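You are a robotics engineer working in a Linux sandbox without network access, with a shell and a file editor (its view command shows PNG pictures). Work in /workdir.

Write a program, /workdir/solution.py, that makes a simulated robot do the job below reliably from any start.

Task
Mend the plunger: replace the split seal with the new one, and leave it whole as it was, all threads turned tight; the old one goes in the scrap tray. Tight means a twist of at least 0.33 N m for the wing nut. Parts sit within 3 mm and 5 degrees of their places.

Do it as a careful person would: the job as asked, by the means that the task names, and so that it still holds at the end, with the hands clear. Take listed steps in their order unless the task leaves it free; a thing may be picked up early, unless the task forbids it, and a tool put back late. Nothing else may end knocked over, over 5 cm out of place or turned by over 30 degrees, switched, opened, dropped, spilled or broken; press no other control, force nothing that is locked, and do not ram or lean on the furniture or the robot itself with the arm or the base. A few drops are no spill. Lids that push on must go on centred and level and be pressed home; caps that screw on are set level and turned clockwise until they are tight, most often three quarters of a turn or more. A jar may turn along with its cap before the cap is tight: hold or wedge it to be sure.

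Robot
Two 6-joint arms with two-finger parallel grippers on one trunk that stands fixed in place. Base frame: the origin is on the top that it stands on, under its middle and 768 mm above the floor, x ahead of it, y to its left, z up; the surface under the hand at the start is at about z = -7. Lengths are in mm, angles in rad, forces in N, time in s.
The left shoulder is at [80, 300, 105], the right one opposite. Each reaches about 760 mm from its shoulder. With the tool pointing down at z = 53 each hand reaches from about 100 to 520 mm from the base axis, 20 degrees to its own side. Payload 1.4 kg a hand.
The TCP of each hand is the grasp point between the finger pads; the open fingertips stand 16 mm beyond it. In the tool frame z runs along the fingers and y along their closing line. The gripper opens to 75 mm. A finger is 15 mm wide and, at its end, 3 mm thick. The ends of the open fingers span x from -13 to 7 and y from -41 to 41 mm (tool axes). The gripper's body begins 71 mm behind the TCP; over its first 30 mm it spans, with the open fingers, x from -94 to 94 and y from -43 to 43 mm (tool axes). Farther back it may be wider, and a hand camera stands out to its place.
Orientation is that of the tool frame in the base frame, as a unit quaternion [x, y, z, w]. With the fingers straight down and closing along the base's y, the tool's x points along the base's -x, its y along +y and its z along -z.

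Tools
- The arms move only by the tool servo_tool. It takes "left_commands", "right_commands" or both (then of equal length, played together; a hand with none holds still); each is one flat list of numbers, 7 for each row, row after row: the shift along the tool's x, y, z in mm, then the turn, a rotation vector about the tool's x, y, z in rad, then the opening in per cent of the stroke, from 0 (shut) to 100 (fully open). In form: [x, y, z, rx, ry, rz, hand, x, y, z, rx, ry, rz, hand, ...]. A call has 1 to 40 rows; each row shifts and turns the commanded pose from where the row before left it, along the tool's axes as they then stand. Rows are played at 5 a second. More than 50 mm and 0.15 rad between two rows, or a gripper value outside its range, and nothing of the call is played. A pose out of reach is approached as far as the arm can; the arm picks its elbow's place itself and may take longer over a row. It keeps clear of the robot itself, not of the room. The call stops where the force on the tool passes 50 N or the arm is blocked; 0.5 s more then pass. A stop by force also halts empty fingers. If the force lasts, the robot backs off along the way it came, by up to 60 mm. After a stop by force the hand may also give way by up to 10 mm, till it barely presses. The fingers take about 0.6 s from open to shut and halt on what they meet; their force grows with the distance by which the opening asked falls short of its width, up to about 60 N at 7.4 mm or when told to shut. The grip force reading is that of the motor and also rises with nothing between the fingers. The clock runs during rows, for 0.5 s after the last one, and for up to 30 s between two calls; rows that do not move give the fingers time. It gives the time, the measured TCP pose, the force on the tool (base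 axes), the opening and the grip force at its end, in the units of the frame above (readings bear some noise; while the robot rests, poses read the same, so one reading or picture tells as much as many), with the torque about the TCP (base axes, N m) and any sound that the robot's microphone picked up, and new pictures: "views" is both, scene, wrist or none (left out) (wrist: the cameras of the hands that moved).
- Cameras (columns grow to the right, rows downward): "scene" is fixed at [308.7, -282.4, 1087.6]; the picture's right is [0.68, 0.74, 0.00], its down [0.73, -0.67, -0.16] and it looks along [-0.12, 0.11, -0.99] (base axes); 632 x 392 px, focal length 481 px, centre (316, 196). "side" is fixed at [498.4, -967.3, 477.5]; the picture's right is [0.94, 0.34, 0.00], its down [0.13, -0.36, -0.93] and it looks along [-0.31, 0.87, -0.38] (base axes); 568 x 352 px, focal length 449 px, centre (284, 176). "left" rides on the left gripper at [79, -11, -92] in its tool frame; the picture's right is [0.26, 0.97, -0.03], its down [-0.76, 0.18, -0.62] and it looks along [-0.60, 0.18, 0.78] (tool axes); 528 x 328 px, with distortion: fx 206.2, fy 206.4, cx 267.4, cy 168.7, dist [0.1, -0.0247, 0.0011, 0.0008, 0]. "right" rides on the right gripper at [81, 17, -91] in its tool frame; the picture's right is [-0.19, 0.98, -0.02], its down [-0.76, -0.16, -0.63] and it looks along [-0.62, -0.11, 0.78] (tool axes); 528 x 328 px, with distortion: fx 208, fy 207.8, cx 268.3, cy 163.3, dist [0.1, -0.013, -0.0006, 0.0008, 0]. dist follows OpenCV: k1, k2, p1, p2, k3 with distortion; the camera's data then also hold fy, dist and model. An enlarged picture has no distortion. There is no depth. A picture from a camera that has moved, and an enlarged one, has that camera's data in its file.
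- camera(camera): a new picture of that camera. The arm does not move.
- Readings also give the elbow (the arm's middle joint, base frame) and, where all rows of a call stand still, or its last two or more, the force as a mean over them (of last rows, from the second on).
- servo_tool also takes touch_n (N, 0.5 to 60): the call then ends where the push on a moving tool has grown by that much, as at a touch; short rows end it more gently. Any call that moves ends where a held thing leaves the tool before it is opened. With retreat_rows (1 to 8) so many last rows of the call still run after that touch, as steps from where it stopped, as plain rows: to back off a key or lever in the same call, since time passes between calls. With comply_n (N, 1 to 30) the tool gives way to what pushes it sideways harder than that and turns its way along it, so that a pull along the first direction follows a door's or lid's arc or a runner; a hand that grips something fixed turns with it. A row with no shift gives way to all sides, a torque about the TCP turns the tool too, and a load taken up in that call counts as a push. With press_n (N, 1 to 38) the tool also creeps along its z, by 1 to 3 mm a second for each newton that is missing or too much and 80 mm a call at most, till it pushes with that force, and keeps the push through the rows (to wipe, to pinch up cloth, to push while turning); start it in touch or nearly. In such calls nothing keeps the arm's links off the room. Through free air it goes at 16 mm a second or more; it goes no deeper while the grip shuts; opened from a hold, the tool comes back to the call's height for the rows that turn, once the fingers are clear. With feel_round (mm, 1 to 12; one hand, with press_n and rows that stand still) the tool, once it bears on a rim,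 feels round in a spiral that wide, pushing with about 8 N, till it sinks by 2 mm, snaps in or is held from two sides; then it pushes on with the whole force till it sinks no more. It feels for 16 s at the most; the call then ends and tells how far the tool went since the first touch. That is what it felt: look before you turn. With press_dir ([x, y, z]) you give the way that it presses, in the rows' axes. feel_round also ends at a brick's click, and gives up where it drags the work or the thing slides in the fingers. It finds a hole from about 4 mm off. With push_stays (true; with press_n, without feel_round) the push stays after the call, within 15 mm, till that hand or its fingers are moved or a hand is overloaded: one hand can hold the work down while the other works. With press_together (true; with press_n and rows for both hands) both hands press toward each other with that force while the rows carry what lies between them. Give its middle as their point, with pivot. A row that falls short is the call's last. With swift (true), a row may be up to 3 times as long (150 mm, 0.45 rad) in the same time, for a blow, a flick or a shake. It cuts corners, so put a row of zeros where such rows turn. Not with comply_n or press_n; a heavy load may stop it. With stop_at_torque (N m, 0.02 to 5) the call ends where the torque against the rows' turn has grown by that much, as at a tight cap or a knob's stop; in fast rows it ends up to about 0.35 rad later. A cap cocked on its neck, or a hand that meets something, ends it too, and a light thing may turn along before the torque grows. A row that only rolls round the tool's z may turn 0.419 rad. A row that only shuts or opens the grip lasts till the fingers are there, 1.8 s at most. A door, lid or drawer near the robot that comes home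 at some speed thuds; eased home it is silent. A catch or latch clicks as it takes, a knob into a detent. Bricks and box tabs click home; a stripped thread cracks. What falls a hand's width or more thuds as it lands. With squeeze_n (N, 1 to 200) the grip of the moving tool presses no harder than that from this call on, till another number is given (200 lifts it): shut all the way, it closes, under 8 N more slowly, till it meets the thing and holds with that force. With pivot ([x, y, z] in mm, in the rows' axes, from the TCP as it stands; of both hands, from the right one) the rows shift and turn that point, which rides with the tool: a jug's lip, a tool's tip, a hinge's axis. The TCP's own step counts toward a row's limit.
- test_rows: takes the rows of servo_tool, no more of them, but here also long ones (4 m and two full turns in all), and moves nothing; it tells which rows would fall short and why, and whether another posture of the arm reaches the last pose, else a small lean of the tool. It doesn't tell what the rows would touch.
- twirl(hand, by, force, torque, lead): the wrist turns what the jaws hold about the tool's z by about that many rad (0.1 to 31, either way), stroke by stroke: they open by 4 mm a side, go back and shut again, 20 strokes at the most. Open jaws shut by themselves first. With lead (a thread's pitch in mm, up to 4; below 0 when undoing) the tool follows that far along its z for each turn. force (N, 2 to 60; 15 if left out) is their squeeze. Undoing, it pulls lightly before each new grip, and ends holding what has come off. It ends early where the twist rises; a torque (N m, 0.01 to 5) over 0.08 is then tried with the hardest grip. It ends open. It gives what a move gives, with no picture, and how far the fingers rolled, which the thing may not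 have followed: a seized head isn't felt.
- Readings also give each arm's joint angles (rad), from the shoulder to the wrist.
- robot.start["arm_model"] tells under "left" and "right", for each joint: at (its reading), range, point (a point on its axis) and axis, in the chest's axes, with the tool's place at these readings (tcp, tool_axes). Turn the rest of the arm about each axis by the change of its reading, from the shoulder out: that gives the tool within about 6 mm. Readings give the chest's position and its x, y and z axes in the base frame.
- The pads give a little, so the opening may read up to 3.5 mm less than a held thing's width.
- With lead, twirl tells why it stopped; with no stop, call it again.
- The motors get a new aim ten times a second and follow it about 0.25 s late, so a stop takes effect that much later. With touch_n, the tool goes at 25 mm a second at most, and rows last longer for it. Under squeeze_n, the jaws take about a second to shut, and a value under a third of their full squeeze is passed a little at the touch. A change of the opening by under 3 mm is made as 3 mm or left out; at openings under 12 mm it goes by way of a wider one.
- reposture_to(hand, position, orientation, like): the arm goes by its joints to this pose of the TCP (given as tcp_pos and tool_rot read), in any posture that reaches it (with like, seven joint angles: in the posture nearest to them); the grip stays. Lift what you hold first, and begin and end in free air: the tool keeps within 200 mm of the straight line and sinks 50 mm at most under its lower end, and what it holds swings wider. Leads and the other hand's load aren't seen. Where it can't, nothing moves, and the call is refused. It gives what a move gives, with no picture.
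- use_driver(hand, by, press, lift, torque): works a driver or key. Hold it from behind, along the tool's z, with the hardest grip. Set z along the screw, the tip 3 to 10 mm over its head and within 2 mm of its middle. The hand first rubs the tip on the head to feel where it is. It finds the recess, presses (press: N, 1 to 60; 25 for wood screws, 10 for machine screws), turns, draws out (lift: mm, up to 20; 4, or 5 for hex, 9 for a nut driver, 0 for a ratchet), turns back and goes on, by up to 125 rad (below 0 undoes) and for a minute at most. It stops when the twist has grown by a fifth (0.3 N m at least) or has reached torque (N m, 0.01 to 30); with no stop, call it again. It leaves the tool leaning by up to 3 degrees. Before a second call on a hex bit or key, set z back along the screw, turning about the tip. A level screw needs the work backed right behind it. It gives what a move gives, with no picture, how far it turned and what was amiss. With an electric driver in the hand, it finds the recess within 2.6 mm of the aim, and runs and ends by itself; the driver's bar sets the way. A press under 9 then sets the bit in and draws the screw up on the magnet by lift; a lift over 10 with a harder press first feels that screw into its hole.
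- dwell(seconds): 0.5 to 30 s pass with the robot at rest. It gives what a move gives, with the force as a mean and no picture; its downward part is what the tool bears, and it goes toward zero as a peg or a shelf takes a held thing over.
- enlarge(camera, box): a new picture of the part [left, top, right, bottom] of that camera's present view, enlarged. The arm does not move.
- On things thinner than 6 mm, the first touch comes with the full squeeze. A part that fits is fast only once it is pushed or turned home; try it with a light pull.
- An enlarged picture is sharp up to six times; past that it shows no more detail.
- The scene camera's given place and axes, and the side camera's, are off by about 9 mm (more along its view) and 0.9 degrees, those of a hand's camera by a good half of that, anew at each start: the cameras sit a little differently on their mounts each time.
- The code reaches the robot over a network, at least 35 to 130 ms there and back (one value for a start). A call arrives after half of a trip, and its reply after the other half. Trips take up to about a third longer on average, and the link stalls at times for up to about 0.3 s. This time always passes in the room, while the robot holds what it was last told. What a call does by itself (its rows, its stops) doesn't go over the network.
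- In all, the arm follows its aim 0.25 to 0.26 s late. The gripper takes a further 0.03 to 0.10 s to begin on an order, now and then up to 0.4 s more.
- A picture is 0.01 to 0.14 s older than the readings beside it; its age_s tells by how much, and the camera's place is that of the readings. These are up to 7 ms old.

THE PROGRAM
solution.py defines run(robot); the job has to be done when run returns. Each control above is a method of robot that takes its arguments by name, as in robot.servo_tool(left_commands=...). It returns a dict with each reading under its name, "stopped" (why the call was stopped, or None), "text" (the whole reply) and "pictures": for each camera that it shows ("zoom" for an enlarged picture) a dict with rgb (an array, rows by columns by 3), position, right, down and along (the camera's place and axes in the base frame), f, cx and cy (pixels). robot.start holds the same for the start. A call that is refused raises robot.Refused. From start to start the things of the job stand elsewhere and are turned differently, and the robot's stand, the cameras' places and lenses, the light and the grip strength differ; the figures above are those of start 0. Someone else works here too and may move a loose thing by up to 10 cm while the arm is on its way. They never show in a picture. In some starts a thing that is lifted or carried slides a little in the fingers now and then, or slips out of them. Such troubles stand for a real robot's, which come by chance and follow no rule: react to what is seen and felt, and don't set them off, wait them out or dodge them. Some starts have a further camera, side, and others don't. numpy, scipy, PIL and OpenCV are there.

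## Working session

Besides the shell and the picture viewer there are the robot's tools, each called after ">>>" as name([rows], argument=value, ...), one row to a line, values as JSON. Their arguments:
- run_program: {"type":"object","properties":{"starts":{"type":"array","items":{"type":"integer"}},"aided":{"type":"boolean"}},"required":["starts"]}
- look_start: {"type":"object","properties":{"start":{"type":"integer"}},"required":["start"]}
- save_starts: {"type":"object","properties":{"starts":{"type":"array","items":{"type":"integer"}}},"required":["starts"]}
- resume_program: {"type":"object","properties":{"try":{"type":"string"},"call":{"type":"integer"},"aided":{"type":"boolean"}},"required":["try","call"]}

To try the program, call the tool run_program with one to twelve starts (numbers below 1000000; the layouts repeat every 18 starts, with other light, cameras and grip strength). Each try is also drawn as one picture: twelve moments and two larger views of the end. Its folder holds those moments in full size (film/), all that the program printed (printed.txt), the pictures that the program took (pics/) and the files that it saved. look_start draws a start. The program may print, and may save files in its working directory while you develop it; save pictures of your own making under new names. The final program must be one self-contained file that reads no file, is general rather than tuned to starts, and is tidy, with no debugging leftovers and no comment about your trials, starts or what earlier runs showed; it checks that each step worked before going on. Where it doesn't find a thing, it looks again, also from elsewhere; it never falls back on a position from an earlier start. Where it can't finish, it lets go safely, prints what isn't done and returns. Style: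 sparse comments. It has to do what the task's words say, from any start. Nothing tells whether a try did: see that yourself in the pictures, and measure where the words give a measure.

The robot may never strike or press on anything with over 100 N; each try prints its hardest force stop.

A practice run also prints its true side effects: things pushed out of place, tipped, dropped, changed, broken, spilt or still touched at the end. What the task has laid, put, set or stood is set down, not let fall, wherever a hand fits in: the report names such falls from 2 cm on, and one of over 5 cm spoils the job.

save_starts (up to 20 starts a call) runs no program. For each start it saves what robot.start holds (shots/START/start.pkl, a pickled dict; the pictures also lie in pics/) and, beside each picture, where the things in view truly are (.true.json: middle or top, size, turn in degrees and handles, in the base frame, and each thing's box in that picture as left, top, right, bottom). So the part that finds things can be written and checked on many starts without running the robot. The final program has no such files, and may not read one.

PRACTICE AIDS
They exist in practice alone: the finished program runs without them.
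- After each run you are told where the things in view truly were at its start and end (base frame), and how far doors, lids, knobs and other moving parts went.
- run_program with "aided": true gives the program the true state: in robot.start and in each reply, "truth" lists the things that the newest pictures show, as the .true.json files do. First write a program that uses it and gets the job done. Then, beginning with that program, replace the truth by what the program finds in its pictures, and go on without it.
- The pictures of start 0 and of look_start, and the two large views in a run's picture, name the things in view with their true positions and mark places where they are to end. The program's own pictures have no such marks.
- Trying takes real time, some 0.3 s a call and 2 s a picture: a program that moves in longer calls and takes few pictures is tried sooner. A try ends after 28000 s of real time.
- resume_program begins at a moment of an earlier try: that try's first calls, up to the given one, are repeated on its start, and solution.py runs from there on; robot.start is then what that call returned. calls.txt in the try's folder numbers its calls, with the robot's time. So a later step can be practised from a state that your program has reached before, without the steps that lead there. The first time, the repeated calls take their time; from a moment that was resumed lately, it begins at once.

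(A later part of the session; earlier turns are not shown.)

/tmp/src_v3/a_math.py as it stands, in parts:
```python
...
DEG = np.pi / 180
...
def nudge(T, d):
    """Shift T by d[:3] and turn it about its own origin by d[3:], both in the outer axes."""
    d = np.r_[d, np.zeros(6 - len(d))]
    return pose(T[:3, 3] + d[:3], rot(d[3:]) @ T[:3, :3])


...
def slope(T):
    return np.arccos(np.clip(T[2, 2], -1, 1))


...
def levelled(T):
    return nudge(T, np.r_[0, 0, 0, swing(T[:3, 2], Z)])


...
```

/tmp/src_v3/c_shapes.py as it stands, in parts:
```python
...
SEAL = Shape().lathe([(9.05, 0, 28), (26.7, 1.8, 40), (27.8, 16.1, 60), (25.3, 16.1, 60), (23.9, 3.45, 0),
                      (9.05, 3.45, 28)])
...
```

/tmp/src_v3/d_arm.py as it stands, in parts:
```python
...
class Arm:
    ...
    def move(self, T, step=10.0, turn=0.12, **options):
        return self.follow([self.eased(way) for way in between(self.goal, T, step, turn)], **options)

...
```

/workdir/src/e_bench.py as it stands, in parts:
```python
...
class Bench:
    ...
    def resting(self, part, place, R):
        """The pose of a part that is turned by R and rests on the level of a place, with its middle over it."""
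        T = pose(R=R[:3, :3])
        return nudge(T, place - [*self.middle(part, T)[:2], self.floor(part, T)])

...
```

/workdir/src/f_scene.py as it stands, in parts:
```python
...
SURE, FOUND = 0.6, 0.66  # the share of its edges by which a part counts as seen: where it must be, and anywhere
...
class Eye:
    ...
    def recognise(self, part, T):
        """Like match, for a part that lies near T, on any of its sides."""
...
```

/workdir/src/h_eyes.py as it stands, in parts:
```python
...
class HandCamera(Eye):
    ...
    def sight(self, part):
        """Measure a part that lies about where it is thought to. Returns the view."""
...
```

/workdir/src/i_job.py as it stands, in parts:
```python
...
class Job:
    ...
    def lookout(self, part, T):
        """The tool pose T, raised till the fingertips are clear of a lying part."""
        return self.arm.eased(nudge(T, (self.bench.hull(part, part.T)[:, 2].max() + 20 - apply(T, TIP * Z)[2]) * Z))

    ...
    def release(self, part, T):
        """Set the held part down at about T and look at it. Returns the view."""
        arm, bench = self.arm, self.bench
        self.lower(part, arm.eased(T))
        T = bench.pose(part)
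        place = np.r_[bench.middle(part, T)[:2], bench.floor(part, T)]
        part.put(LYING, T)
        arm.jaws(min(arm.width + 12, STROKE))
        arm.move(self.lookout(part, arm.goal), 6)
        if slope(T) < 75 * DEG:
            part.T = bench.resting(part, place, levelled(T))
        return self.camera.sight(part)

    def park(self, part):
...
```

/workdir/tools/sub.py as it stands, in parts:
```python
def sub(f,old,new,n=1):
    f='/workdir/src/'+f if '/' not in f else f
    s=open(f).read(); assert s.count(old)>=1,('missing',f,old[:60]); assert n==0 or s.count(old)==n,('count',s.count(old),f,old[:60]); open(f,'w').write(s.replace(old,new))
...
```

```bash
cd /workdir && cat tools/sub.py && cat > /tmp/e1.py <<'EOF'
exec(open('tools/sub.py').read())
sub('src/i_job.py', '''        arm.move(self.lookout(part, arm.goal), 6)
        if slope(T) < 75 * DEG:
            part.T = bench.resting(part, place, levelled(T))
        return self.camera.sight(part)
''', '''        down, up = arm.goal, self.lookout(part, arm.goal)
        arm.move(up, 6)
        if slope(T) < 75 * DEG:
            part.T = bench.resting(part, place, levelled(T))
        if part.shape is SEAL and self.camera.recognise(part, part.T)[1] < FOUND:
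            arm.move(nudge(down, -18 * Z), 4)  # strips off a seal that sticks to a finger
            arm.move(up, 6)
        return self.camera.sight(part)
''')
EOF
python3 /tmp/e1.py; cat src/f_scene.py
```

```text
def sub(f,old,new,n=1):
    f='/workdir/src/'+f if '/' not in f else f
    s=open(f).read(); assert s.count(old)>=1,('missing',f,old[:60]); assert n==0 or s.count(old)==n,('count',s.count(old),f,old[:60]); open(f,'w').write(s.replace(old,new))
def swap(f,a,b,new):
    """replace from marker a up to (not incl.) marker b"""
    f='/workdir/src/'+f if '/' not in f else f
    s=open(f).read(); i=s.index(a); j=s.index(b,i+1) if b else len(s); open(f,'w').write(s[:i]+new+s[j:])


# ---------------------------------------------------------------- the scene camera

SURE, FOUND = 0.6, 0.66  # the share of its edges by which a part counts as seen: where it must be, and anywhere
# the shades of the leaflet's print from its top down, 0 for ink to 9 for paper
PRINT = np.pad([list(map(int, row)) for row in """
867776677777788999 898888799986799977 898699898888898988 984399996699995899 810136986699985899 985227975469975489
899988999899778788 899997996699888888 999899994499201006 998699841379203206 985579841116322237 998788888678888877
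""".split()], 1, constant_values=2)


def zoom(robot, camera, eye, points=None, pad=0.0, screens=()):
    """An enlarged picture of these points with pad millimetres around them, or of the whole view."""
    lens = robot.start["pictures"][camera]
    size = np.array(np.shape(lens["rgb"])[1::-1])
    low, high = 0 * size, size
    if points is not None:
        local = apply(inv(eye), points)
        depth = np.maximum(local[:, 2:], 20)
        pixels, room = local[:, :2] / depth * lens["f"] + [lens["cx"], lens["cy"]], pad * lens["f"] / depth
        low, high = np.clip((pixels - room).min(0), 0, size - 50), np.clip((pixels + room).max(0), 50, size)
    reply = robot.enlarge(camera=camera, box=[int(v) for v in (*low, *high)])
    return View(reply["pictures"]["zoom"], eye, screens)


def blur(image, sigma):
    return cv2.GaussianBlur(image.astype(np.float32), (0, 0), max(sigma, 0.3))


def disc(radius):
    return cv2.getStructuringElement(cv2.MORPH_ELLIPSE, (2 * max(int(round(radius)), 1) + 1,) * 2)


def peaks(image, least, apart):
    """The pixels of an image's local maxima, highest first."""
    v, u = np.nonzero((image > least) & (image == cv2.dilate(image, disc(apart))))
    return np.c_[u, v][np.argsort(-image[v, u])]


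def find_leaflet(view, level):
    """The corners of the leaning leaflet and its stand, or None."""
    grain = view.grain(view.on_level(view.centre, level + 120))
    rows, columns = (np.ravel(k).astype(np.float32) for k in np.indices(PRINT.shape))
    across, up, shades = (columns - 9.5) / 18, (12.5 - rows) / 12, np.ravel(PRINT).astype(np.float32)
    usual, spread = np.array([415, 0.41, 255]), np.array([35, 0.025, 22])

    def sheets(crowd):
        x, y, yaw, width, run, height = crowd.T
        c, s = width * np.cos(yaw), width * np.sin(yaw)
        return np.c_[x, y, level + 0 * x], np.c_[c, s, 0 * x], np.c_[-s * run, c * run, height]

    def likeness(crowd, image):
        foot, side, rise = sheets(crowd)
        axes = np.stack([foot - view.eye[:3, 3], side, rise], 1) @ view.eye[:3, :3]
        u, v, w = (axes[..., k].astype(np.float32) @ np.array([1 + 0 * up, across, up]) for k in range(3))
        found = cv2.remap(image, *((view.f * c / w + middle).astype(np.float32) for c, middle in zip((u, v), view.centre)),
                          cv2.INTER_NEAREST, borderValue=0)
        seen = (found != 0).astype(np.float32)
        n = seen.sum(1) + 1e-3
        mean, shade = found.sum(1) / n, seen @ shades / n
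        spreads = ((found ** 2).sum(1) / n - mean ** 2 + 0.005) * (seen @ shades ** 2 / n - shade ** 2 + 0.5)
        return ((found @ shades / n - mean * shade) / np.sqrt(spreads) * (n / len(shades)) ** 0.3
                - 0.004 * (((crowd[:, 3:] - usual) / spread) ** 2).sum(1))

    dice = np.random.default_rng(0)
    feet = view.on_level(dice.uniform(0, view.size, (80000, 2)), level)
    crowd = np.c_[feet[:, :2], dice.uniform(-np.pi, np.pi, len(feet)), dice.normal(usual, spread / 2, (len(feet), 3))]
    for sigma, rounds in ((14, 2), (8, 14)):
        image = np.where(view.hidden, np.float32(0), blur(view.tones[..., 0], sigma / grain))
        crowd, score = evolve(lambda tried: np.concatenate([likeness(part, image) for part in np.array_split(tried, 20)]),
                              crowd, rounds)
        best = crowd[:1]
        crowd = np.repeat(crowd[:50], 200, 0) + dice.normal(0, [12, 12, 0.07, *spread / 2], (10000, 6))
    foot, side, rise = (v[0] for v in sheets(best))
    say('leaflet', score, best[0])  # DEBUG
    if score < 0.45:
        return None
    nearer = rise + 25 * unit(view.eye[:3, 3] - foot - rise)
    return np.array([foot + a * side + b for a in (-0.5, 0.5) for b in (0, nearer, rise * [1.15, 1.15, 0])])


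def find_tray(view, p, sizes):
    """The pose and size of the red oblong near p, or None."""
    redness = view.tones[..., 1] - np.percentile(view.tones[..., 1], 25)
    evidence, cell = np.clip((redness - 0.17) / 0.05, view.hidden - 1.0, 1), 3
    grid = np.dstack([*np.mgrid[-64:64, -64:64] + 0.5, np.zeros((128, 128))]) * cell
    found = []
    for yaw in np.arange(0, 180, 3) * DEG:
        T = pose(p) @ spin(yaw)
        total = cv2.integral(np.minimum(*(view.sample(evidence, apply(T, grid + z * Z)) for z in (5, 23))))
        for size in sizes:
            m, n = np.rint(np.divide(size, cell)).astype(int)
            sums = total[m:, n:] - total[m:, :-n] - total[:-m, n:] + total[:-m, :-n]
            corner = np.argwhere(sums > sums.max() - 5).mean(0)
            found.append((sums.max(), T @ pose([*(corner + [m / 2, n / 2] - 64) * cell, 0]), size))
    score, T, size = max(found, key=lambda entry: entry[0])
    say('tray', T[:3, 3], heading(T) / DEG, size, score * cell ** 2 / np.prod(size))  # DEBUG
    shot('tray', view, clouds=[apply(T, block(*size, 0, 25))])  # DEBUG
    return (T, size) if score * cell ** 2 > 0.5 * np.prod(size) else None


def tilts(*angles):
    """Rotations that tilt by these many degrees to all sides."""
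    return [rot(turn) for a in np.array(angles) * DEG
            for turn in rings((a, 0), count=max(int(17 * np.sin(a) ** 0.7), 1))]


class Eye:
    """What both cameras can do with their bench_view(points, pad), in which the robot is masked."""

    whole = None  # an earlier whole view to compare with
    scale_doubt = 0.0001

    def match(self, view, part, poses, reach, spread, yaws=range(0, 180, 7), tries=3):
        """The pose of a part within reach of one of these poses, and the share of its edges met."""
        bench = self.bench
        poses = [T @ spin(a * DEG) for T in poses for a in (yaws if part is bench.nut else [0])]
        found, slack = [(poses[0], 0.0)], max(1.5, 22 * spread[3])
        hits = sweep(view, [[bench.body(part, T)] for T in poses], reach, slack)
        for _, k, shift in [hit for hit in hits if norm(hit[2]) < 2 * reach + 8][:tries]:
            rough = nudge(poses[k], shift)
            x, met = locate([view], lambda x: [Body(part.shape, nudge(rough, x[:6]), bench.size * (1 + x[6]))],
                            [*spread, self.scale_doubt], (slack, 0.8))
            found.append((nudge(rough, x[:6]), met))
            if met > 0.8 and (tries <= 3 or met > 0.92):
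                break
        return max(found, key=lambda entry: entry[1])

    def recognise(self, part, T):
        """Like match, for a part that lies near T, on any of its sides."""
        bench = self.bench
        view = self.bench_view([bench.middle(part, T)], 55)
        view.screens += bench.plunger(bench.W, bench.at(POST))
        sway = 0.015 if slope(T) < 3 * DEG else 0.06
        place = np.r_[bench.middle(part, T)[:2], bench.floor(part, T)]
        best, met = self.match(view, part, [T], 35, [2, 2, 3, sway, sway, 0.08])
        first = met  # DEBUG
        if met < 0.9:
            poses = [bench.resting(part, place, R) for R in tilts(0, 22, 45, 67, 88, 111, 133, 157, 180)]
            other, other_met = self.match(view, part, poses, 35, [3, 3, 4, 0.12, 0.12, 0.12], range(0, 180, 23), 8)
            middle = bench.middle(part, other)
            grounded = view.on_level(view.project(middle), middle[2] + place[2] - bench.floor(part, other))
            other, other_met = self.match(view, part, [nudge(other, grounded - middle)], 2, [2, 2, 3, 0.06, 0.06, 0.1], [-20, 0, 20])
            if other_met > met + 0.04:
                best, met = other, other_met
        met += 0.14 * self.stands_alone(view, bench.hull(part, best))
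        if any(norm((bench.middle(part, best) - bench.middle(known, known.T))[:2]) < 22
               for known in bench.at(LYING) if known is not part):
            met = 0.0
        say('recognise', type(self).__name__, part.name, bench.middle(part, best), f'tilt {slope(best) / DEG:.0f} {first:.2f} {met:.2f}', true_of(self.robot, part))  # DEBUG
        shot('sight', view, [bench.body(part, best)])  # DEBUG
        keep('recognise', view=view, part=bench.parts.index(part), T=T, size=bench.size, W=bench.W, truth=dict(self.robot.truth))  # DEBUG
        return best, met, view

    def stands_alone(self, view, hull):
        """From 0 to 1, how free of edges the picture is around something."""
        away = cv2.distanceTransform((~view.covered([hull])).astype(np.uint8), cv2.DIST_L2, 3) * view.grain(hull).mean()
        around = (away > 3) & (away < 12) & ~view.hidden
        rough = np.linalg.norm(cv2.morphologyEx(blur(view.tones, 1), cv2.MORPH_GRADIENT, disc(2)), axis=2) > 0.12
        return max(1 - rough[around].mean() / 0.07, 0) if around.sum() > 500 else 0.0

    def marks(self, view, trail, reach):
        """Places within reach of a trail where something new or unknown stands out, likeliest first."""
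        bench, cell = self.bench, 2.5
        x, y = np.meshgrid(*(np.arange(along.min() - reach, along.max() + reach, cell) for along in trail.T[:2]))
        grid = np.dstack([x, y, np.full(x.shape, bench.level + 8)])

        def contrast(tones, hidden):
            tones = np.clip(128 + 100 * view.sample(tones - np.median(tones, axis=(0, 1)), grid), 0, 255).astype(np.uint8)
            steps = np.linalg.norm(cv2.absdiff(tones, cv2.medianBlur(tones, 35)), axis=2) / 100
            return np.minimum(steps, 0.3) * (cv2.erode(view.sample(~(view.hidden | hidden), grid), disc(2)) > 0.99)

        weight = contrast(view.tones, view.covered([solid.corners for solid in bench.solids()]))
        if self.whole:
            stack = apply(bench.W, rings((28, 66), (28, 85), (22, 120)) * bench.size)
            moved = view.covered([stack] + [bench.hull(part, part.T) for part in bench.at(LYING)])
            changed = np.minimum(contrast(view.tones - self.whole.tones, self.whole.hidden), contrast(view.tones, moved))
            weight = 0.4 * weight + changed
        away = np.linalg.norm(grid[:, :, None, :2] - trail[:, :2], axis=3).min(2)
        weight = blur(weight / (1 + away / 250), 8 / cell)
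        _LOG.append(1); cv2.imwrite(f'v{len(_LOG):03d}_{_CALLS[0]}_marks.jpg', np.hstack([view.sample(view.rgb, grid)[..., ::-1], np.dstack([weight * 1500, weight * 1500, (weight == 0) * 90])]).clip(0, 255).astype(np.uint8))  # DEBUG
        return [grid[v, u] - 8 * Z for u, v in peaks(weight, 0.025, 25 / cell)]

    def search(self, view, part, reach):
        """Look for a lost part in a view. True if it was found."""
        bench, best = self.bench, FOUND
        for place in self.marks(view, part.trail, reach)[:6]:
            on_plate = (np.abs(apply(inv(bench.W), place) / bench.size) < [69, 42, 20]).all()
            T, met, _ = self.recognise(part, pose(place + on_plate * 10 * Z))
            met -= 0.08 * sum(norm(T[:2, 3] - miss[:2]) < 20 for miss in part.misses)
            if bench.leaflet is not None and Solid("leaflet", bench.leaflet).distance(bench.middle(part, T) + 5 * Z) < 0:
                continue  # the leaflet shows drawings of the parts
            if met > best:
                best = met
                part.put(LYING, T)
            if met > 0.85:
                break
        return part.place == LYING


class Scene(Eye):
    """Finds things from above. The whole view keeps, for each pixel, the last tones that no arm hid."""

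    scale_doubt = 0.02

    def __init__(self, robot, bench):
        self.robot, self.bench = robot, bench
        self.eye, self.whole = camera_pose(robot.start["pictures"]["scene"]), None
        self.refresh()

    def bench_view(self, points=None, pad=0.0):
        view = zoom(self.robot, "scene", self.eye, points, pad)
        mask = np.zeros(view.hidden.shape, np.uint8)
        for arm in self.bench.arms:
            (centres,), radii = arm.balls(arm.q, arm.width)
            for pixel, radius in zip(view.project(centres), (radii + 15) / np.maximum(view.grain(centres), 0.1)):
                cv2.circle(mask, [int(v) for v in pixel], int(radius), 1, -1)
        view.hidden = mask > 0
        return view

    def refresh(self):
        view, bench = self.bench_view(), self.bench
        self.middle = view.on_level(view.centre, bench.level)
        self.grain = view.grain(self.middle)
        table = (np.linalg.norm(view.ground(bench.level) - self.middle, axis=2) < 280) & ~view.hidden
        view.tones -= np.median(view.tones[table], axis=0)
        self.latest = view.hidden.copy()
        if self.whole:
            kept = view.hidden & ~self.whole.hidden
            view.tones[kept] = self.whole.tones[kept]
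            view.hidden &= ~kept
        self.whole = view
        leaflet = find_leaflet(view, bench.level)
        bench.leaflet = bench.leaflet if leaflet is None else leaflet
        green = (view.tones[..., 1] < -0.15) & (np.abs(view.tones[..., 2]) < -view.tones[..., 1])
        bench.tall_things = self.columns(green, 120, 290)
        shot('scene', view, clouds=[s.corners for s in bench.solids()])  # DEBUG

    def columns(self, mask, width, height):
        """The corners of the upright things, at most that large, that show as the blobs of a mask."""
        contours, _ = cv2.findContours(mask.astype(np.uint8), cv2.RETR_EXTERNAL, cv2.CHAIN_APPROX_NONE)
        blobs = [self.whole.on_level(c[:, 0], self.bench.level) for c in contours if cv2.contourArea(c) ** 0.5 * self.grain > 25]
        nearest = [blob[np.linalg.norm(blob - self.eye[:3, 3], axis=1).argmin()] for blob in blobs]
        feet = [blob[np.linalg.norm(blob - end, axis=1) < width][::4] for blob, end in zip(blobs, nearest)]
        return [np.vstack(foot + block(2, 2, 0, height)[:, None]) for foot in feet]

    def spots(self, image, least, apart, known):
        """Where an image of the whole view peaks within the arms' reach, off the known solids."""
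        covered = self.whole.covered([s.corners for s in self.bench.solids() if s.name in known])
        image = np.where(cv2.dilate(covered.astype(np.uint8), disc(8 / self.grain)) > 0, 0, image).astype(np.float32)
        places = self.whole.on_level(peaks(blur(image, 10 / self.grain), least, apart / self.grain), self.bench.level + 15)
        return [p - 15 * Z for p in places if min(arm.radius(p) for arm in self.bench.arms) < 700
                and norm(p - self.middle) < 600]

    def warmth(self):
        return cv2.morphologyEx(self.whole.tones[..., 1:].sum(2), cv2.MORPH_TOPHAT, disc(80 / self.grain))

    def find_tray(self):
        bench = self.bench
        sizes = list(itertools.product(range(105, 160, 3), range(87, 135, 3)))
        for p in self.spots(cv2.erode(self.whole.tones[..., 1], disc(20 / self.grain)), 0.17, 90, ["leaflet"])[:3]:
            found = find_tray(self.bench_view([p], 150), p, sizes)
            if found:
                bench.tray, bench.tray_size = found
                return True
        return False

    def find_plunger(self):
        bench = self.bench
        stack = [bench.old, bench.follower]
        for part in stack:
            part.put(POST, bench.seat(part))
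        spots = self.spots(np.minimum(self.warmth(), 0.25), 0.1, 60, ["leaflet", "tray"])
        for p in sorted(spots[:8], key=lambda spot: norm(spot - self.middle))[:5]:
            view = self.bench_view([p], 150)
            choices = [(pose(p) @ spin(a), s) for a in np.arange(0, 180, 7.5) * DEG for s in (0.82, 0.9, 0.98, 1.07)]
            for _, k, shift in sweep(view, [[Body(STAND, T, (s, s, 1))] for T, s in choices], 90, 5)[:1]:
                rough, s = nudge(choices[k][0], shift), choices[k][1]

                def build(x):
                    T, size = nudge(rough, x[:2]) @ spin(x[2]), np.array([s + x[3], s + x[3], 1.03 + x[4]])
                    return [Body(STAND, T, size)] + [Body(b.shape, T @ pose(b.seat * size * Z), size) for b in stack]

                x, met = locate([view], build, [4, 4, 0.06, 0.04, 0.08], (4, 2), 1.1)
                say('plunger', nudge(rough, x[:2])[:3, 3], s + x[3], 1.03 + x[4], _, met)  # DEBUG
                shot('plunger', view, build(x))  # DEBUG
                if met > 0.62 and not view.hidden[tuple(view.project(rough[:3, 3]).astype(int).clip(0, view.size - 1)[::-1])]:
                    bench.W, bench.size = nudge(rough, x[:2]) @ spin(x[2]), np.array([s + x[3], s + x[3], 1.03 + x[4]])
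                    for part in (*stack, bench.nut):
                        part.put(POST, bench.seat(part))
                    return True
        return False

    def find_new_seal(self):
        bench = self.bench
        for p in self.spots(self.warmth(), 0.15, 40, ["leaflet", "tray", "plunger"])[:3]:
            view = self.bench_view([p], 90)
            for _, _, shift in sweep(view, [[bench.body(bench.new, pose(p))]], 30, 3)[:1]:

                def build(x):
                    return [Body(SEAL, nudge(pose(p + shift), x[:2]), bench.size * (1 + x[2]))]

                x, met = locate([view], build, [3, 3, 0.02], (2,), 1.2)
                say('new seal', p + shift, x, met)  # DEBUG
                shot('seal', view, build(x))  # DEBUG
                if met > 0.55:
                    bench.new.put(LYING, nudge(pose(p + shift), x[:2]))
                    return True
        return False

    def room(self, places):
        """How far the bench was seen bare around each of these places."""
        tones = cv2.medianBlur(self.whole.tones, 5)
        rough = cv2.morphologyEx(tones[..., 0], cv2.MORPH_GRADIENT, disc(2)) > 0.13
        tinted = cv2.erode(np.linalg.norm(tones[..., 1:], axis=2), disc(9 / self.grain)) > 0.055
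        bare = np.pad(~(rough | tinted | self.whole.hidden)[1:-1, 1:-1], 1).astype(np.uint8)
        u, v = self.whole.project(places).astype(int).clip(0, self.whole.size - 1).T
        cv2.imwrite('bare.png', bare * 255)  # DEBUG
        return cv2.distanceTransform(bare, cv2.DIST_L2, 5)[v, u] * self.grain

    def align(self, motion):
        """Carry the camera, and what it alone has shown, along with a correction of the plunger's pose."""
        bench = self.bench
        self.eye = self.whole.eye = motion @ self.eye
        bench.tall_things = [apply(motion, corners) for corners in bench.tall_things]
        if bench.leaflet is not None:
            bench.leaflet = apply(motion, bench.leaflet)
        if bench.tray is not None:
            bench.tray = motion @ bench.tray
        for part in bench.at(LYING):
            part.T = motion @ part.T
```

```bash
cd /workdir && sh tools/mk.sh && tail -5 solution.py && cat > tools/final.sh <<'EOF'
cd /workdir; cat src/[a-z]_*.py | grep -v '# DEBUG$' > solution.py; python3 -m py_compile solution.py
grep -nE '\b(say|shot|keep|trace|Spy|true_of|six|_LOG|_CALLS|DEBUG|imwrite|open\()\b' solution.py; wc solution.py
EOF
cat tools/ev.sh; head -30 src/a_math.py
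```

```text
            if job.arm:
                job.attempt(job.give_up)
            print(f"Gave up, because {trouble}. Not done: {', '.join(left[0] for left in steps[k:])}.")
            return
    print("The plunger is mended.")
# ev.sh RUN from to : events only (with call numbers)
awk -v a=$2 -v b=$3 '/^   #/{n=substr($1,2)+0; next} n>=a&&n<=b{print n, $0}' /workdir/runs/$1/log.txt | sed -E 's/(\[|[ -])([0-9]+)\.[0-9]*(\]| +-?[0-9]+\.[0-9]*\]| +-?[0-9]+\.[0-9]* +-?[0-9]+\.[0-9]* *\])/\1\2\3/g; s/\.0([],])/\1/g; s/recognise /rec /; s/HandCamera/hand/; s/ +/ /g' | cut -c1-${4:-150}
"""Mend the plunger: wing nut and follower off, split seal to the tray, new seal, follower and nut on."""

import contextlib
import itertools

import cv2
import numpy as np
from scipy.optimize import least_squares
from scipy.spatial import ConvexHull
from scipy.spatial.transform import Rotation

X, Y, Z = np.eye(3)
DEG = np.pi / 180


class Trouble(Exception):
    """A step did not work."""


# ---------------------------------------------------------------- geometry

def unit(v):
    return v / (np.linalg.norm(v, axis=-1, keepdims=True) + 1e-12)


def norm(v):
    return float(np.linalg.norm(v))


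def wrap(angle, period=2 * np.pi):
```

>>> run_program(starts=[36,37,38,39,40,41,42,43,44,45,46,48], aided=true)

```text
start 36: the program ran to its end; ended at 781 s after 398 calls; force stops 0; side effects: none; picture: runs/028_start36/film.png
truly, at the start (base frame, mm): new seal middle [366.0, -375.0, 2.0], turned -122.0 degrees; brass follower middle [306.0, -184.0, 83.0], turned -48.0 degrees; wing nut middle [306.0, -184.0, 109.0], turned 113.0 degrees; split seal middle [306.0, -184.0, 75.0], turned -48.0 degrees; pump scrap top [123.0, -121.0, -3.0], turned -102.0 degrees; soap box middle [339.0, 490.0, 20.0], turned -7.0 degrees; leaflet middle [497.0, -87.0, 115.0], turned -48.0 degrees; mosquito coil box middle [266.0, 573.0, 58.0], turned -1.0 degrees; scrap tray middle [123.0, -121.0, 5.0], turned -102.0 degrees
truly, at the end (base frame, mm): new seal middle [305.0, -184.0, 75.0], turned -81.0 degrees; brass follower middle [306.0, -184.0, 83.0], turned -55.0 degrees; wing nut middle [306.0, -184.0, 107.0], turned 18.0 degrees; split seal middle [121.0, -124.0, 6.0], turned -64.0 degrees; pump scrap top [123.0, -123.0, -3.0], turned -102.0 degrees; soap box middle [339.0, 490.0, 20.0], turned -7.0 degrees; scrap tray middle [123.0, -123.0, 5.0], turned -102.0 degrees; mosquito coil box middle [266.0, 573.0, 58.0], turned -1.0 degrees; leaflet middle [497.0, -87.0, 115.0], turned -48.0 degrees
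The plunger is mended.

start 37: the program ran to its end; ended at 720 s after 412 calls; force stops 0; side effects: none; picture: runs/028_start37/film.png
truly, at the start (base frame, mm): new seal middle [407.0, -273.0, 7.0], turned 110.0 degrees; brass follower middle [330.0, -204.0, 86.0], turned -49.0 degrees; wing nut middle [330.0, -204.0, 112.0], turned -64.0 degrees; split seal middle [330.0, -204.0, 78.0], turned -49.0 degrees; pump scrap top [152.0, -166.0, 2.0], turned -38.0 degrees; soap box middle [494.0, 360.0, 27.0], turned -69.0 degrees; mosquito coil box middle [311.0, 490.0, 58.0], turned -70.0 degrees; leaflet middle [553.0, -62.0, 131.0], turned -44.0 degrees; scrap tray middle [152.0, -166.0, 11.0], turned -38.0 degrees
truly, at the end (base frame, mm): new seal middle [330.0, -205.0, 78.0], turned 134.0 degrees; brass follower middle [330.0, -204.0, 86.0], turned -45.0 degrees; wing nut middle [330.0, -204.0, 109.0], turned -21.0 degrees; split seal middle [153.0, -169.0, 11.0], turned -58.0 degrees; pump scrap top [152.0, -166.0, 2.0], turned -38.0 degrees; soap box middle [494.0, 360.0, 27.0], turned -69.0 degrees; mosquito coil box middle [311.0, 490.0, 58.0], turned -70.0 degrees; scrap tray middle [152.0, -166.0, 11.0], turned -38.0 degrees; leaflet middle [553.0, -62.0, 131.0], turned -44.0 degrees
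The plunger is mended.

start 38: the program ran to its end; ended at 831 s after 441 calls; force stops 0; side effects: none; picture: runs/028_start38/film.png
truly, at the start (base frame, mm): new seal middle [223.0, -180.0, 4.0], turned -10.0 degrees; brass follower middle [212.0, -70.0, 77.0], turned -93.0 degrees; wing nut middle [212.0, -70.0, 99.0], turned -93.0 degrees; split seal middle [212.0, -70.0, 70.0], turned -93.0 degrees; pump scrap top [321.0, -75.0, 0.0], turned -95.0 degrees; pump barrel middle [509.0, -465.0, 140.0], turned -136.0 degrees; leaflet middle [512.0, -70.0, 133.0], turned -94.0 degrees; scrap tray middle [321.0, -75.0, 8.0], turned -95.0 degrees; soap box middle [655.0, 285.0, 24.0], turned -49.0 degrees; mosquito coil box middle [669.0, 434.0, 15.0], turned -56.0 degrees
truly, at the end (base frame, mm): new seal middle [211.0, -70.0, 70.0], turned 111.0 degrees; brass follower middle [212.0, -70.0, 77.0], turned -77.0 degrees; wing nut middle [212.0, -70.0, 99.0], turned 50.0 degrees; split seal middle [323.0, -78.0, 8.0], turned -94.0 degrees; pump scrap top [321.0, -75.0, 0.0], turned -95.0 degrees; scrap tray middle [321.0, -75.0, 8.0], turned -95.0 degrees; soap box middle [655.0, 285.0, 24.0], turned -49.0 degrees; leaflet middle [512.0, -70.0, 133.0], turned -94.0 degrees; mosquito coil box middle [669.0, 434.0, 15.0], turned -56.0 degrees; pump barrel middle [509.0, -465.0, 140.0], turned -136.0 degrees
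The plunger is mended.

start 39: the program ran to its end; ended at 728 s after 392 calls; force stops 0; side effects: none; picture: runs/028_start39/film.png
truly, at the start (base frame, mm): new seal middle [255.0, -337.0, 4.0], turned -86.0 degrees; brass follower middle [333.0, -260.0, 96.0], turned -43.0 degrees; wing nut middle [333.0, -260.0, 123.0], turned -43.0 degrees; split seal middle [333.0, -260.0, 86.0], turned -43.0 degrees; pump scrap top [179.0, -171.0, -1.0], turned -23.0 degrees; soap box middle [405.0, 308.0, 26.0], turned -91.0 degrees; leaflet middle [536.0, -181.0, 130.0], turned -35.0 degrees; mosquito coil box middle [201.0, 444.0, 68.0], turned -56.0 degrees; scrap tray middle [179.0, -171.0, 8.0], turned -23.0 degrees
truly, at the end (base frame, mm): new seal middle [333.0, -260.0, 86.0], turned -1.0 degrees; brass follower middle [334.0, -261.0, 96.0], turned -32.0 degrees; wing nut middle [333.0, -260.0, 123.0], turned 90.0 degrees; split seal middle [180.0, -170.0, 8.0], turned 27.0 degrees; pump scrap top [179.0, -171.0, -1.0], turned -23.0 degrees; soap box middle [405.0, 308.0, 26.0], turned -91.0 degrees; mosquito coil box middle [201.0, 444.0, 68.0], turned -56.0 degrees; scrap tray middle [179.0, -171.0, 8.0], turned -23.0 degrees; leaflet middle [536.0, -181.0, 130.0], turned -35.0 degrees
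The plunger is mended.

start 40: the program ran to its end; ended at 864 s after 484 calls; force stops 0; side effects: none; picture: runs/028_start40/film.png
truly, at the start (base frame, mm): new seal middle [307.0, -172.0, 2.0], turned -49.0 degrees; brass follower middle [207.0, -196.0, 77.0], turned -88.0 degrees; wing nut middle [207.0, -196.0, 99.0], turned -88.0 degrees; split seal middle [207.0, -196.0, 69.0], turned -88.0 degrees; pump scrap top [242.0, -22.0, -3.0], turned -61.0 degrees; leaflet middle [476.0, -217.0, 119.0], turned -90.0 degrees; mosquito coil box middle [565.0, 345.0, 46.0], turned -131.0 degrees; soap box middle [597.0, 208.0, 19.0], turned -129.0 degrees; scrap tray middle [242.0, -22.0, 5.0], turned -61.0 degrees; pump barrel middle [569.0, -591.0, 113.0], turned -98.0 degrees
truly, at the end (base frame, mm): new seal middle [207.0, -197.0, 69.0], turned 6.0 degrees; brass follower middle [207.0, -196.0, 77.0], turned -81.0 degrees; wing nut middle [207.0, -196.0, 99.0], turned -63.0 degrees; split seal middle [243.0, -21.0, 5.0], turned -66.0 degrees; pump scrap top [242.0, -22.0, -3.0], turned -61.0 degrees; mosquito coil box middle [565.0, 345.0, 46.0], turned -131.0 degrees; soap box middle [597.0, 208.0, 19.0], turned -129.0 degrees; leaflet middle [476.0, -217.0, 119.0], turned -90.0 degrees; scrap tray middle [242.0, -22.0, 5.0], turned -61.0 degrees; pump barrel middle [569.0, -591.0, 113.0], turned -98.0 degrees
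The plunger is mended.

start 41: the program ran to its end; ended at 702 s after 397 calls; force stops 0; side effects: none; picture: runs/028_start41/film.png
truly, at the start (base frame, mm): new seal middle [408.0, -297.0, 1.0], turned 65.0 degrees; brass follower middle [337.0, -205.0, 83.0], turned -46.0 degrees; wing nut middle [337.0, -205.0, 107.0], turned 31.0 degrees; split seal middle [337.0, -205.0, 74.0], turned -46.0 degrees; pump scrap top [185.0, -127.0, -3.0], turned -13.0 degrees; soap box middle [415.0, 374.0, 26.0], turned 3.0 degrees; mosquito coil box middle [303.0, 506.0, 59.0], turned -83.0 degrees; leaflet middle [550.0, -96.0, 132.0], turned -34.0 degrees; scrap tray middle [185.0, -127.0, 7.0], turned -13.0 degrees
truly, at the end (base frame, mm): new seal middle [337.0, -206.0, 74.0], turned 89.0 degrees; brass follower middle [337.0, -205.0, 83.0], turned -55.0 degrees; wing nut middle [337.0, -205.0, 107.0], turned 17.0 degrees; split seal middle [182.0, -128.0, 6.0], turned -12.0 degrees; pump scrap top [186.0, -127.0, -3.0], turned -13.0 degrees; soap box middle [415.0, 374.0, 26.0], turned 3.0 degrees; scrap tray middle [186.0, -127.0, 7.0], turned -13.0 degrees; mosquito coil box middle [303.0, 506.0, 59.0], turned -83.0 degrees; leaflet middle [550.0, -96.0, 132.0], turned -34.0 degrees
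The plunger is mended.

start 42: the program ran to its end; ended at 692 s after 405 calls; force stops 0; side effects: none; picture: runs/028_start42/film.png
truly, at the start (base frame, mm): new seal middle [341.0, -170.0, 2.0], turned 161.0 degrees; brass follower middle [239.0, -45.0, 76.0], turned -90.0 degrees; wing nut middle [239.0, -45.0, 100.0], turned -68.0 degrees; split seal middle [239.0, -45.0, 69.0], turned -90.0 degrees; pump scrap top [320.0, 218.0, -2.0], turned -112.0 degrees; scrap tray middle [320.0, 218.0, 6.0], turned -112.0 degrees; leaflet middle [584.0, -58.0, 117.0], turned -111.0 degrees; pump barrel middle [625.0, -525.0, 121.0], turned -97.0 degrees; soap box middle [729.0, 265.0, 11.0], turned -148.0 degrees; mosquito coil box middle [719.0, 430.0, 58.0], turned 0.0 degrees
truly, at the end (base frame, mm): new seal middle [239.0, -46.0, 69.0], turned 167.0 degrees; brass follower middle [239.0, -45.0, 76.0], turned -92.0 degrees; wing nut middle [239.0, -45.0, 98.0], turned 3.0 degrees; split seal middle [322.0, 219.0, 6.0], turned 22.0 degrees; pump scrap top [322.0, 220.0, -2.0], turned -112.0 degrees; scrap tray middle [322.0, 220.0, 6.0], turned -112.0 degrees; leaflet middle [584.0, -58.0, 117.0], turned -111.0 degrees
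The plunger is mended.

start 43: the program ran to its end; ended at 651 s after 381 calls; force stops 0; side effects: none; picture: runs/028_start43/film.png
truly, at the start (base frame, mm): new seal middle [200.0, -369.0, 0.0], turned 62.0 degrees; brass follower middle [201.0, -237.0, 68.0], turned -95.0 degrees; wing nut middle [201.0, -237.0, 90.0], turned 130.0 degrees; split seal middle [201.0, -237.0, 61.0], turned -95.0 degrees; pump scrap top [143.0, -47.0, -4.0], turned -74.0 degrees; leaflet middle [515.0, -340.0, 108.0], turned -110.0 degrees; mosquito coil box middle [706.0, 285.0, 48.0], turned -96.0 degrees; soap box middle [636.0, 110.0, 18.0], turned -67.0 degrees; scrap tray middle [143.0, -47.0, 4.0], turned -74.0 degrees
truly, at the end (base frame, mm): new seal middle [201.0, -238.0, 61.0], turned -174.0 degrees; brass follower middle [202.0, -238.0, 68.0], turned -68.0 degrees; wing nut middle [201.0, -237.0, 88.0], turned 37.0 degrees; split seal middle [144.0, -50.0, 4.0], turned -17.0 degrees; pump scrap top [143.0, -48.0, -4.0], turned -74.0 degrees; mosquito coil box middle [706.0, 285.0, 48.0], turned -96.0 degrees; soap box middle [636.0, 110.0, 18.0], turned -67.0 degrees; leaflet middle [515.0, -340.0, 108.0], turned -110.0 degrees; scrap tray middle [143.0, -48.0, 4.0], turned -74.0 degrees
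The plunger is mended.

start 44: the program ran to its end; ended at 669 s after 353 calls; force stops 0; side effects: none; picture: runs/028_start44/film.png
truly, at the start (base frame, mm): new seal middle [353.0, 37.0, -1.0], turned 58.0 degrees; brass follower middle [194.0, 238.0, 71.0], turned -87.0 degrees; wing nut middle [194.0, 238.0, 93.0], turned -89.0 degrees; split seal middle [194.0, 238.0, 63.0], turned -87.0 degrees; pump scrap top [92.0, 470.0, -5.0], turned -127.0 degrees; leaflet middle [412.0, 318.0, 107.0], turned -98.0 degrees; pump barrel middle [485.0, -124.0, 110.0], turned -124.0 degrees; scrap tray middle [92.0, 470.0, 2.0], turned -127.0 degrees; soap box middle [615.0, 553.0, 17.0], turned -131.0 degrees
truly, at the end (base frame, mm): new seal middle [195.0, 239.0, 63.0], turned 134.0 degrees; brass follower middle [195.0, 238.0, 71.0], turned -41.0 degrees; wing nut middle [194.0, 238.0, 92.0], turned -59.0 degrees; split seal middle [93.0, 467.0, 3.0], turned 144.0 degrees; pump scrap top [86.0, 469.0, -5.0], turned -121.0 degrees; pump barrel middle [485.0, -124.0, 110.0], turned -124.0 degrees; scrap tray middle [86.0, 469.0, 2.0], turned -121.0 degrees; leaflet middle [412.0, 318.0, 107.0], turned -98.0 degrees
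The plunger is mended.

start 45: the program ran to its end; ended at 738 s after 390 calls; force stops 0; side effects: none; picture: runs/028_start45/film.png
truly, at the start (base frame, mm): new seal middle [113.0, -106.0, 8.0], turned 170.0 degrees; brass follower middle [256.0, -82.0, 82.0], turned -89.0 degrees; wing nut middle [256.0, -82.0, 104.0], turned 1.0 degrees; split seal middle [256.0, -82.0, 74.0], turned -89.0 degrees; pump scrap top [312.0, 199.0, 3.0], turned -89.0 degrees; scrap tray middle [312.0, 199.0, 12.0], turned -89.0 degrees; leaflet middle [519.0, 37.0, 138.0], turned -95.0 degrees; soap box middle [692.0, 252.0, 28.0], turned -138.0 degrees; mosquito coil box middle [719.0, 347.0, 65.0], turned -47.0 degrees; pump barrel middle [653.0, -501.0, 122.0], turned -138.0 degrees
truly, at the end (base frame, mm): new seal middle [255.0, -82.0, 74.0], turned 140.0 degrees; brass follower middle [255.0, -82.0, 82.0], turned -96.0 degrees; wing nut middle [256.0, -82.0, 104.0], turned -1.0 degrees; split seal middle [314.0, 202.0, 12.0], turned 32.0 degrees; pump scrap top [312.0, 199.0, 3.0], turned -89.0 degrees; scrap tray middle [312.0, 199.0, 12.0], turned -89.0 degrees; leaflet middle [519.0, 37.0, 138.0], turned -95.0 degrees
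The plunger is mended.

start 46: the program ran to its end; ended at 818 s after 431 calls; force stops 0; side effects: none; picture: runs/028_start46/film.png
truly, at the start (base frame, mm): new seal middle [366.0, -232.0, 4.0], turned 133.0 degrees; brass follower middle [294.0, -154.0, 78.0], turned -46.0 degrees; wing nut middle [294.0, -154.0, 102.0], turned 113.0 degrees; split seal middle [294.0, -154.0, 70.0], turned -46.0 degrees; pump scrap top [226.0, 89.0, 0.0], turned -3.0 degrees; soap box middle [407.0, 404.0, 48.0], turned -111.0 degrees; scrap tray middle [226.0, 89.0, 9.0], turned -3.0 degrees; leaflet middle [555.0, -41.0, 129.0], turned -48.0 degrees; mosquito coil box middle [238.0, 596.0, 16.0], turned -38.0 degrees
truly, at the end (base frame, mm): new seal middle [294.0, -154.0, 70.0], turned 174.0 degrees; brass follower middle [294.0, -154.0, 78.0], turned -126.0 degrees; wing nut middle [294.0, -154.0, 100.0], turned 98.0 degrees; split seal middle [228.0, 89.0, 8.0], turned -11.0 degrees; pump scrap top [226.0, 89.0, 0.0], turned -3.0 degrees; soap box middle [407.0, 404.0, 48.0], turned -111.0 degrees; scrap tray middle [226.0, 89.0, 9.0], turned -3.0 degrees; mosquito coil box middle [238.0, 596.0, 16.0], turned -38.0 degrees; leaflet middle [555.0, -41.0, 129.0], turned -48.0 degrees
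The plunger is mended.

start 48: the program ran to its end; ended at 768 s after 408 calls; force stops 0; side effects: none; picture: runs/028_start48/film.png
truly, at the start (base frame, mm): new seal middle [153.0, -182.0, 7.0], turned -8.0 degrees; brass follower middle [103.0, -88.0, 79.0], turned 96.0 degrees; wing nut middle [103.0, -88.0, 101.0], turned 96.0 degrees; split seal middle [103.0, -88.0, 72.0], turned 96.0 degrees; pump scrap top [186.0, -391.0, 2.0], turned 118.0 degrees; scrap tray middle [186.0, -391.0, 10.0], turned 118.0 degrees
truly, at the end (base frame, mm): new seal middle [103.0, -89.0, 72.0], turned 86.0 degrees; brass follower middle [102.0, -88.0, 80.0], turned 81.0 degrees; wing nut middle [103.0, -88.0, 101.0], turned -88.0 degrees; split seal middle [190.0, -390.0, 10.0], turned 45.0 degrees; pump scrap top [186.0, -391.0, 2.0], turned 118.0 degrees; scrap tray middle [186.0, -391.0, 10.0], turned 118.0 degrees
The plunger is mended.
```

```bash
cd /workdir && cp -r src src_v4; for d in runs/028_*; do echo "== $d"; grep -E "TROUBLE|DROP|ERROR|nut entered|thud|crack|pushed" $d/log.txt | cut -c1-140; done
```

```text
== runs/028_start36
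pushed -0.23888534230469816 21.360486621116408 [ 2.2  0.2 14.9]
pushed -0.0768358670832896 9.12564251303786 [2.6 0.3 5.4]
nut entered 1.1633585425861241 6.778333099052659
== runs/028_start37
TROUBLE the new seal is not where it should lie
pushed -0.609114773065258 26.39698246446791 [ 1.9 -0.2 16.3]
pushed -0.03602791328636101 9.147170934016856 [0.1 0.9 4. ]
nut entered 2.7305260440708707 5.235680742613297
== runs/028_start38
pushed -0.9169240625680359 13.999728004131242 [ 2.4  1.3 11.5]
pushed -0.9394701936143974 8.818750336676317 [2.6 1.1 6.4]
nut entered 1.5147879138724107 6.469788452861863
== runs/028_start39
pushed -0.6356392343024595 13.727987135887801 [3.  1.5 9.6]
pushed -0.612474305487055 8.364103663494873 [3.8 0.4 5.9]
nut entered 4.781212517622876 3.2507686463365246
== runs/028_start40
TROUBLE the new seal is not where it should lie
pushed -0.2970065246533551 21.070530476795668 [ 1.2  2.5 20.1]
pushed -0.4944648536271643 8.176515910047769 [-0.1 -0.7  8.2]
nut entered 2.6545333544860625 5.36328920324172
== runs/028_start41
pushed 0.02256932728730021 15.896407573260063 [0.8 1.9 9.8]
pushed 0.4365578188676693 9.390922097669574 [1.6 0.7 5.7]
nut entered 5.39970213810804 2.6024818288397427
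== runs/028_start42
pushed -0.6280201332590423 14.345986072731549 [1.2 1.9 8.3]
pushed -1.6178483496823972 13.99685951113564 [1.8 3.3 6.7]
nut entered 5.15151352550815 2.874080229730154
== runs/028_start43
pushed 0.3341058053842403 9.177807731330304 [ 2.3  0.9 10.8]
pushed -0.12349546449921434 8.628278937200392 [1.5 0.4 8.1]
nut entered 1.8320483698339416 6.19707262947594
== runs/028_start44
pushed -1.7024158210632834 12.9828767099538 [-0.1 -1.9 15.5]
pushed -0.4781582086033396 8.410194548528807 [2.2 0.  9.3]
nut entered 5.2225680736007405 2.7967973975311367
== runs/028_start45
pushed -0.6373430670483486 20.71140176671149 [ 1.4  4.1 12.7]
pushed -0.8409338007494966 8.266453868924287 [1.5 2.1 5.1]
nut entered 3.260543303797988 4.801394406394181
== runs/028_start46
TROUBLE the split seal has slipped
pushed -0.9730785105981994 20.09395165922099 [ 2.4  0.9 14.1]
TROUBLE the arm was stopped on its way (stopped in row 1 (right hand): the held thing left the tool; the commanded pose is now the measured 
pushed -0.5235641374219853 8.477842875533995 [2.6 2.2 7.7]
nut entered 3.8330976197940743 4.184715651366261
== runs/028_start48
pushed -0.5154051113196232 13.99116049966139 [ 0.8  1.7 11.5]
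TROUBLE the follower is not where it should lie
pushed -0.5665890773297377 8.37341778392991 [2.  3.8 6.9]
nut entered 3.4564585170922157 4.5268558886807995
```

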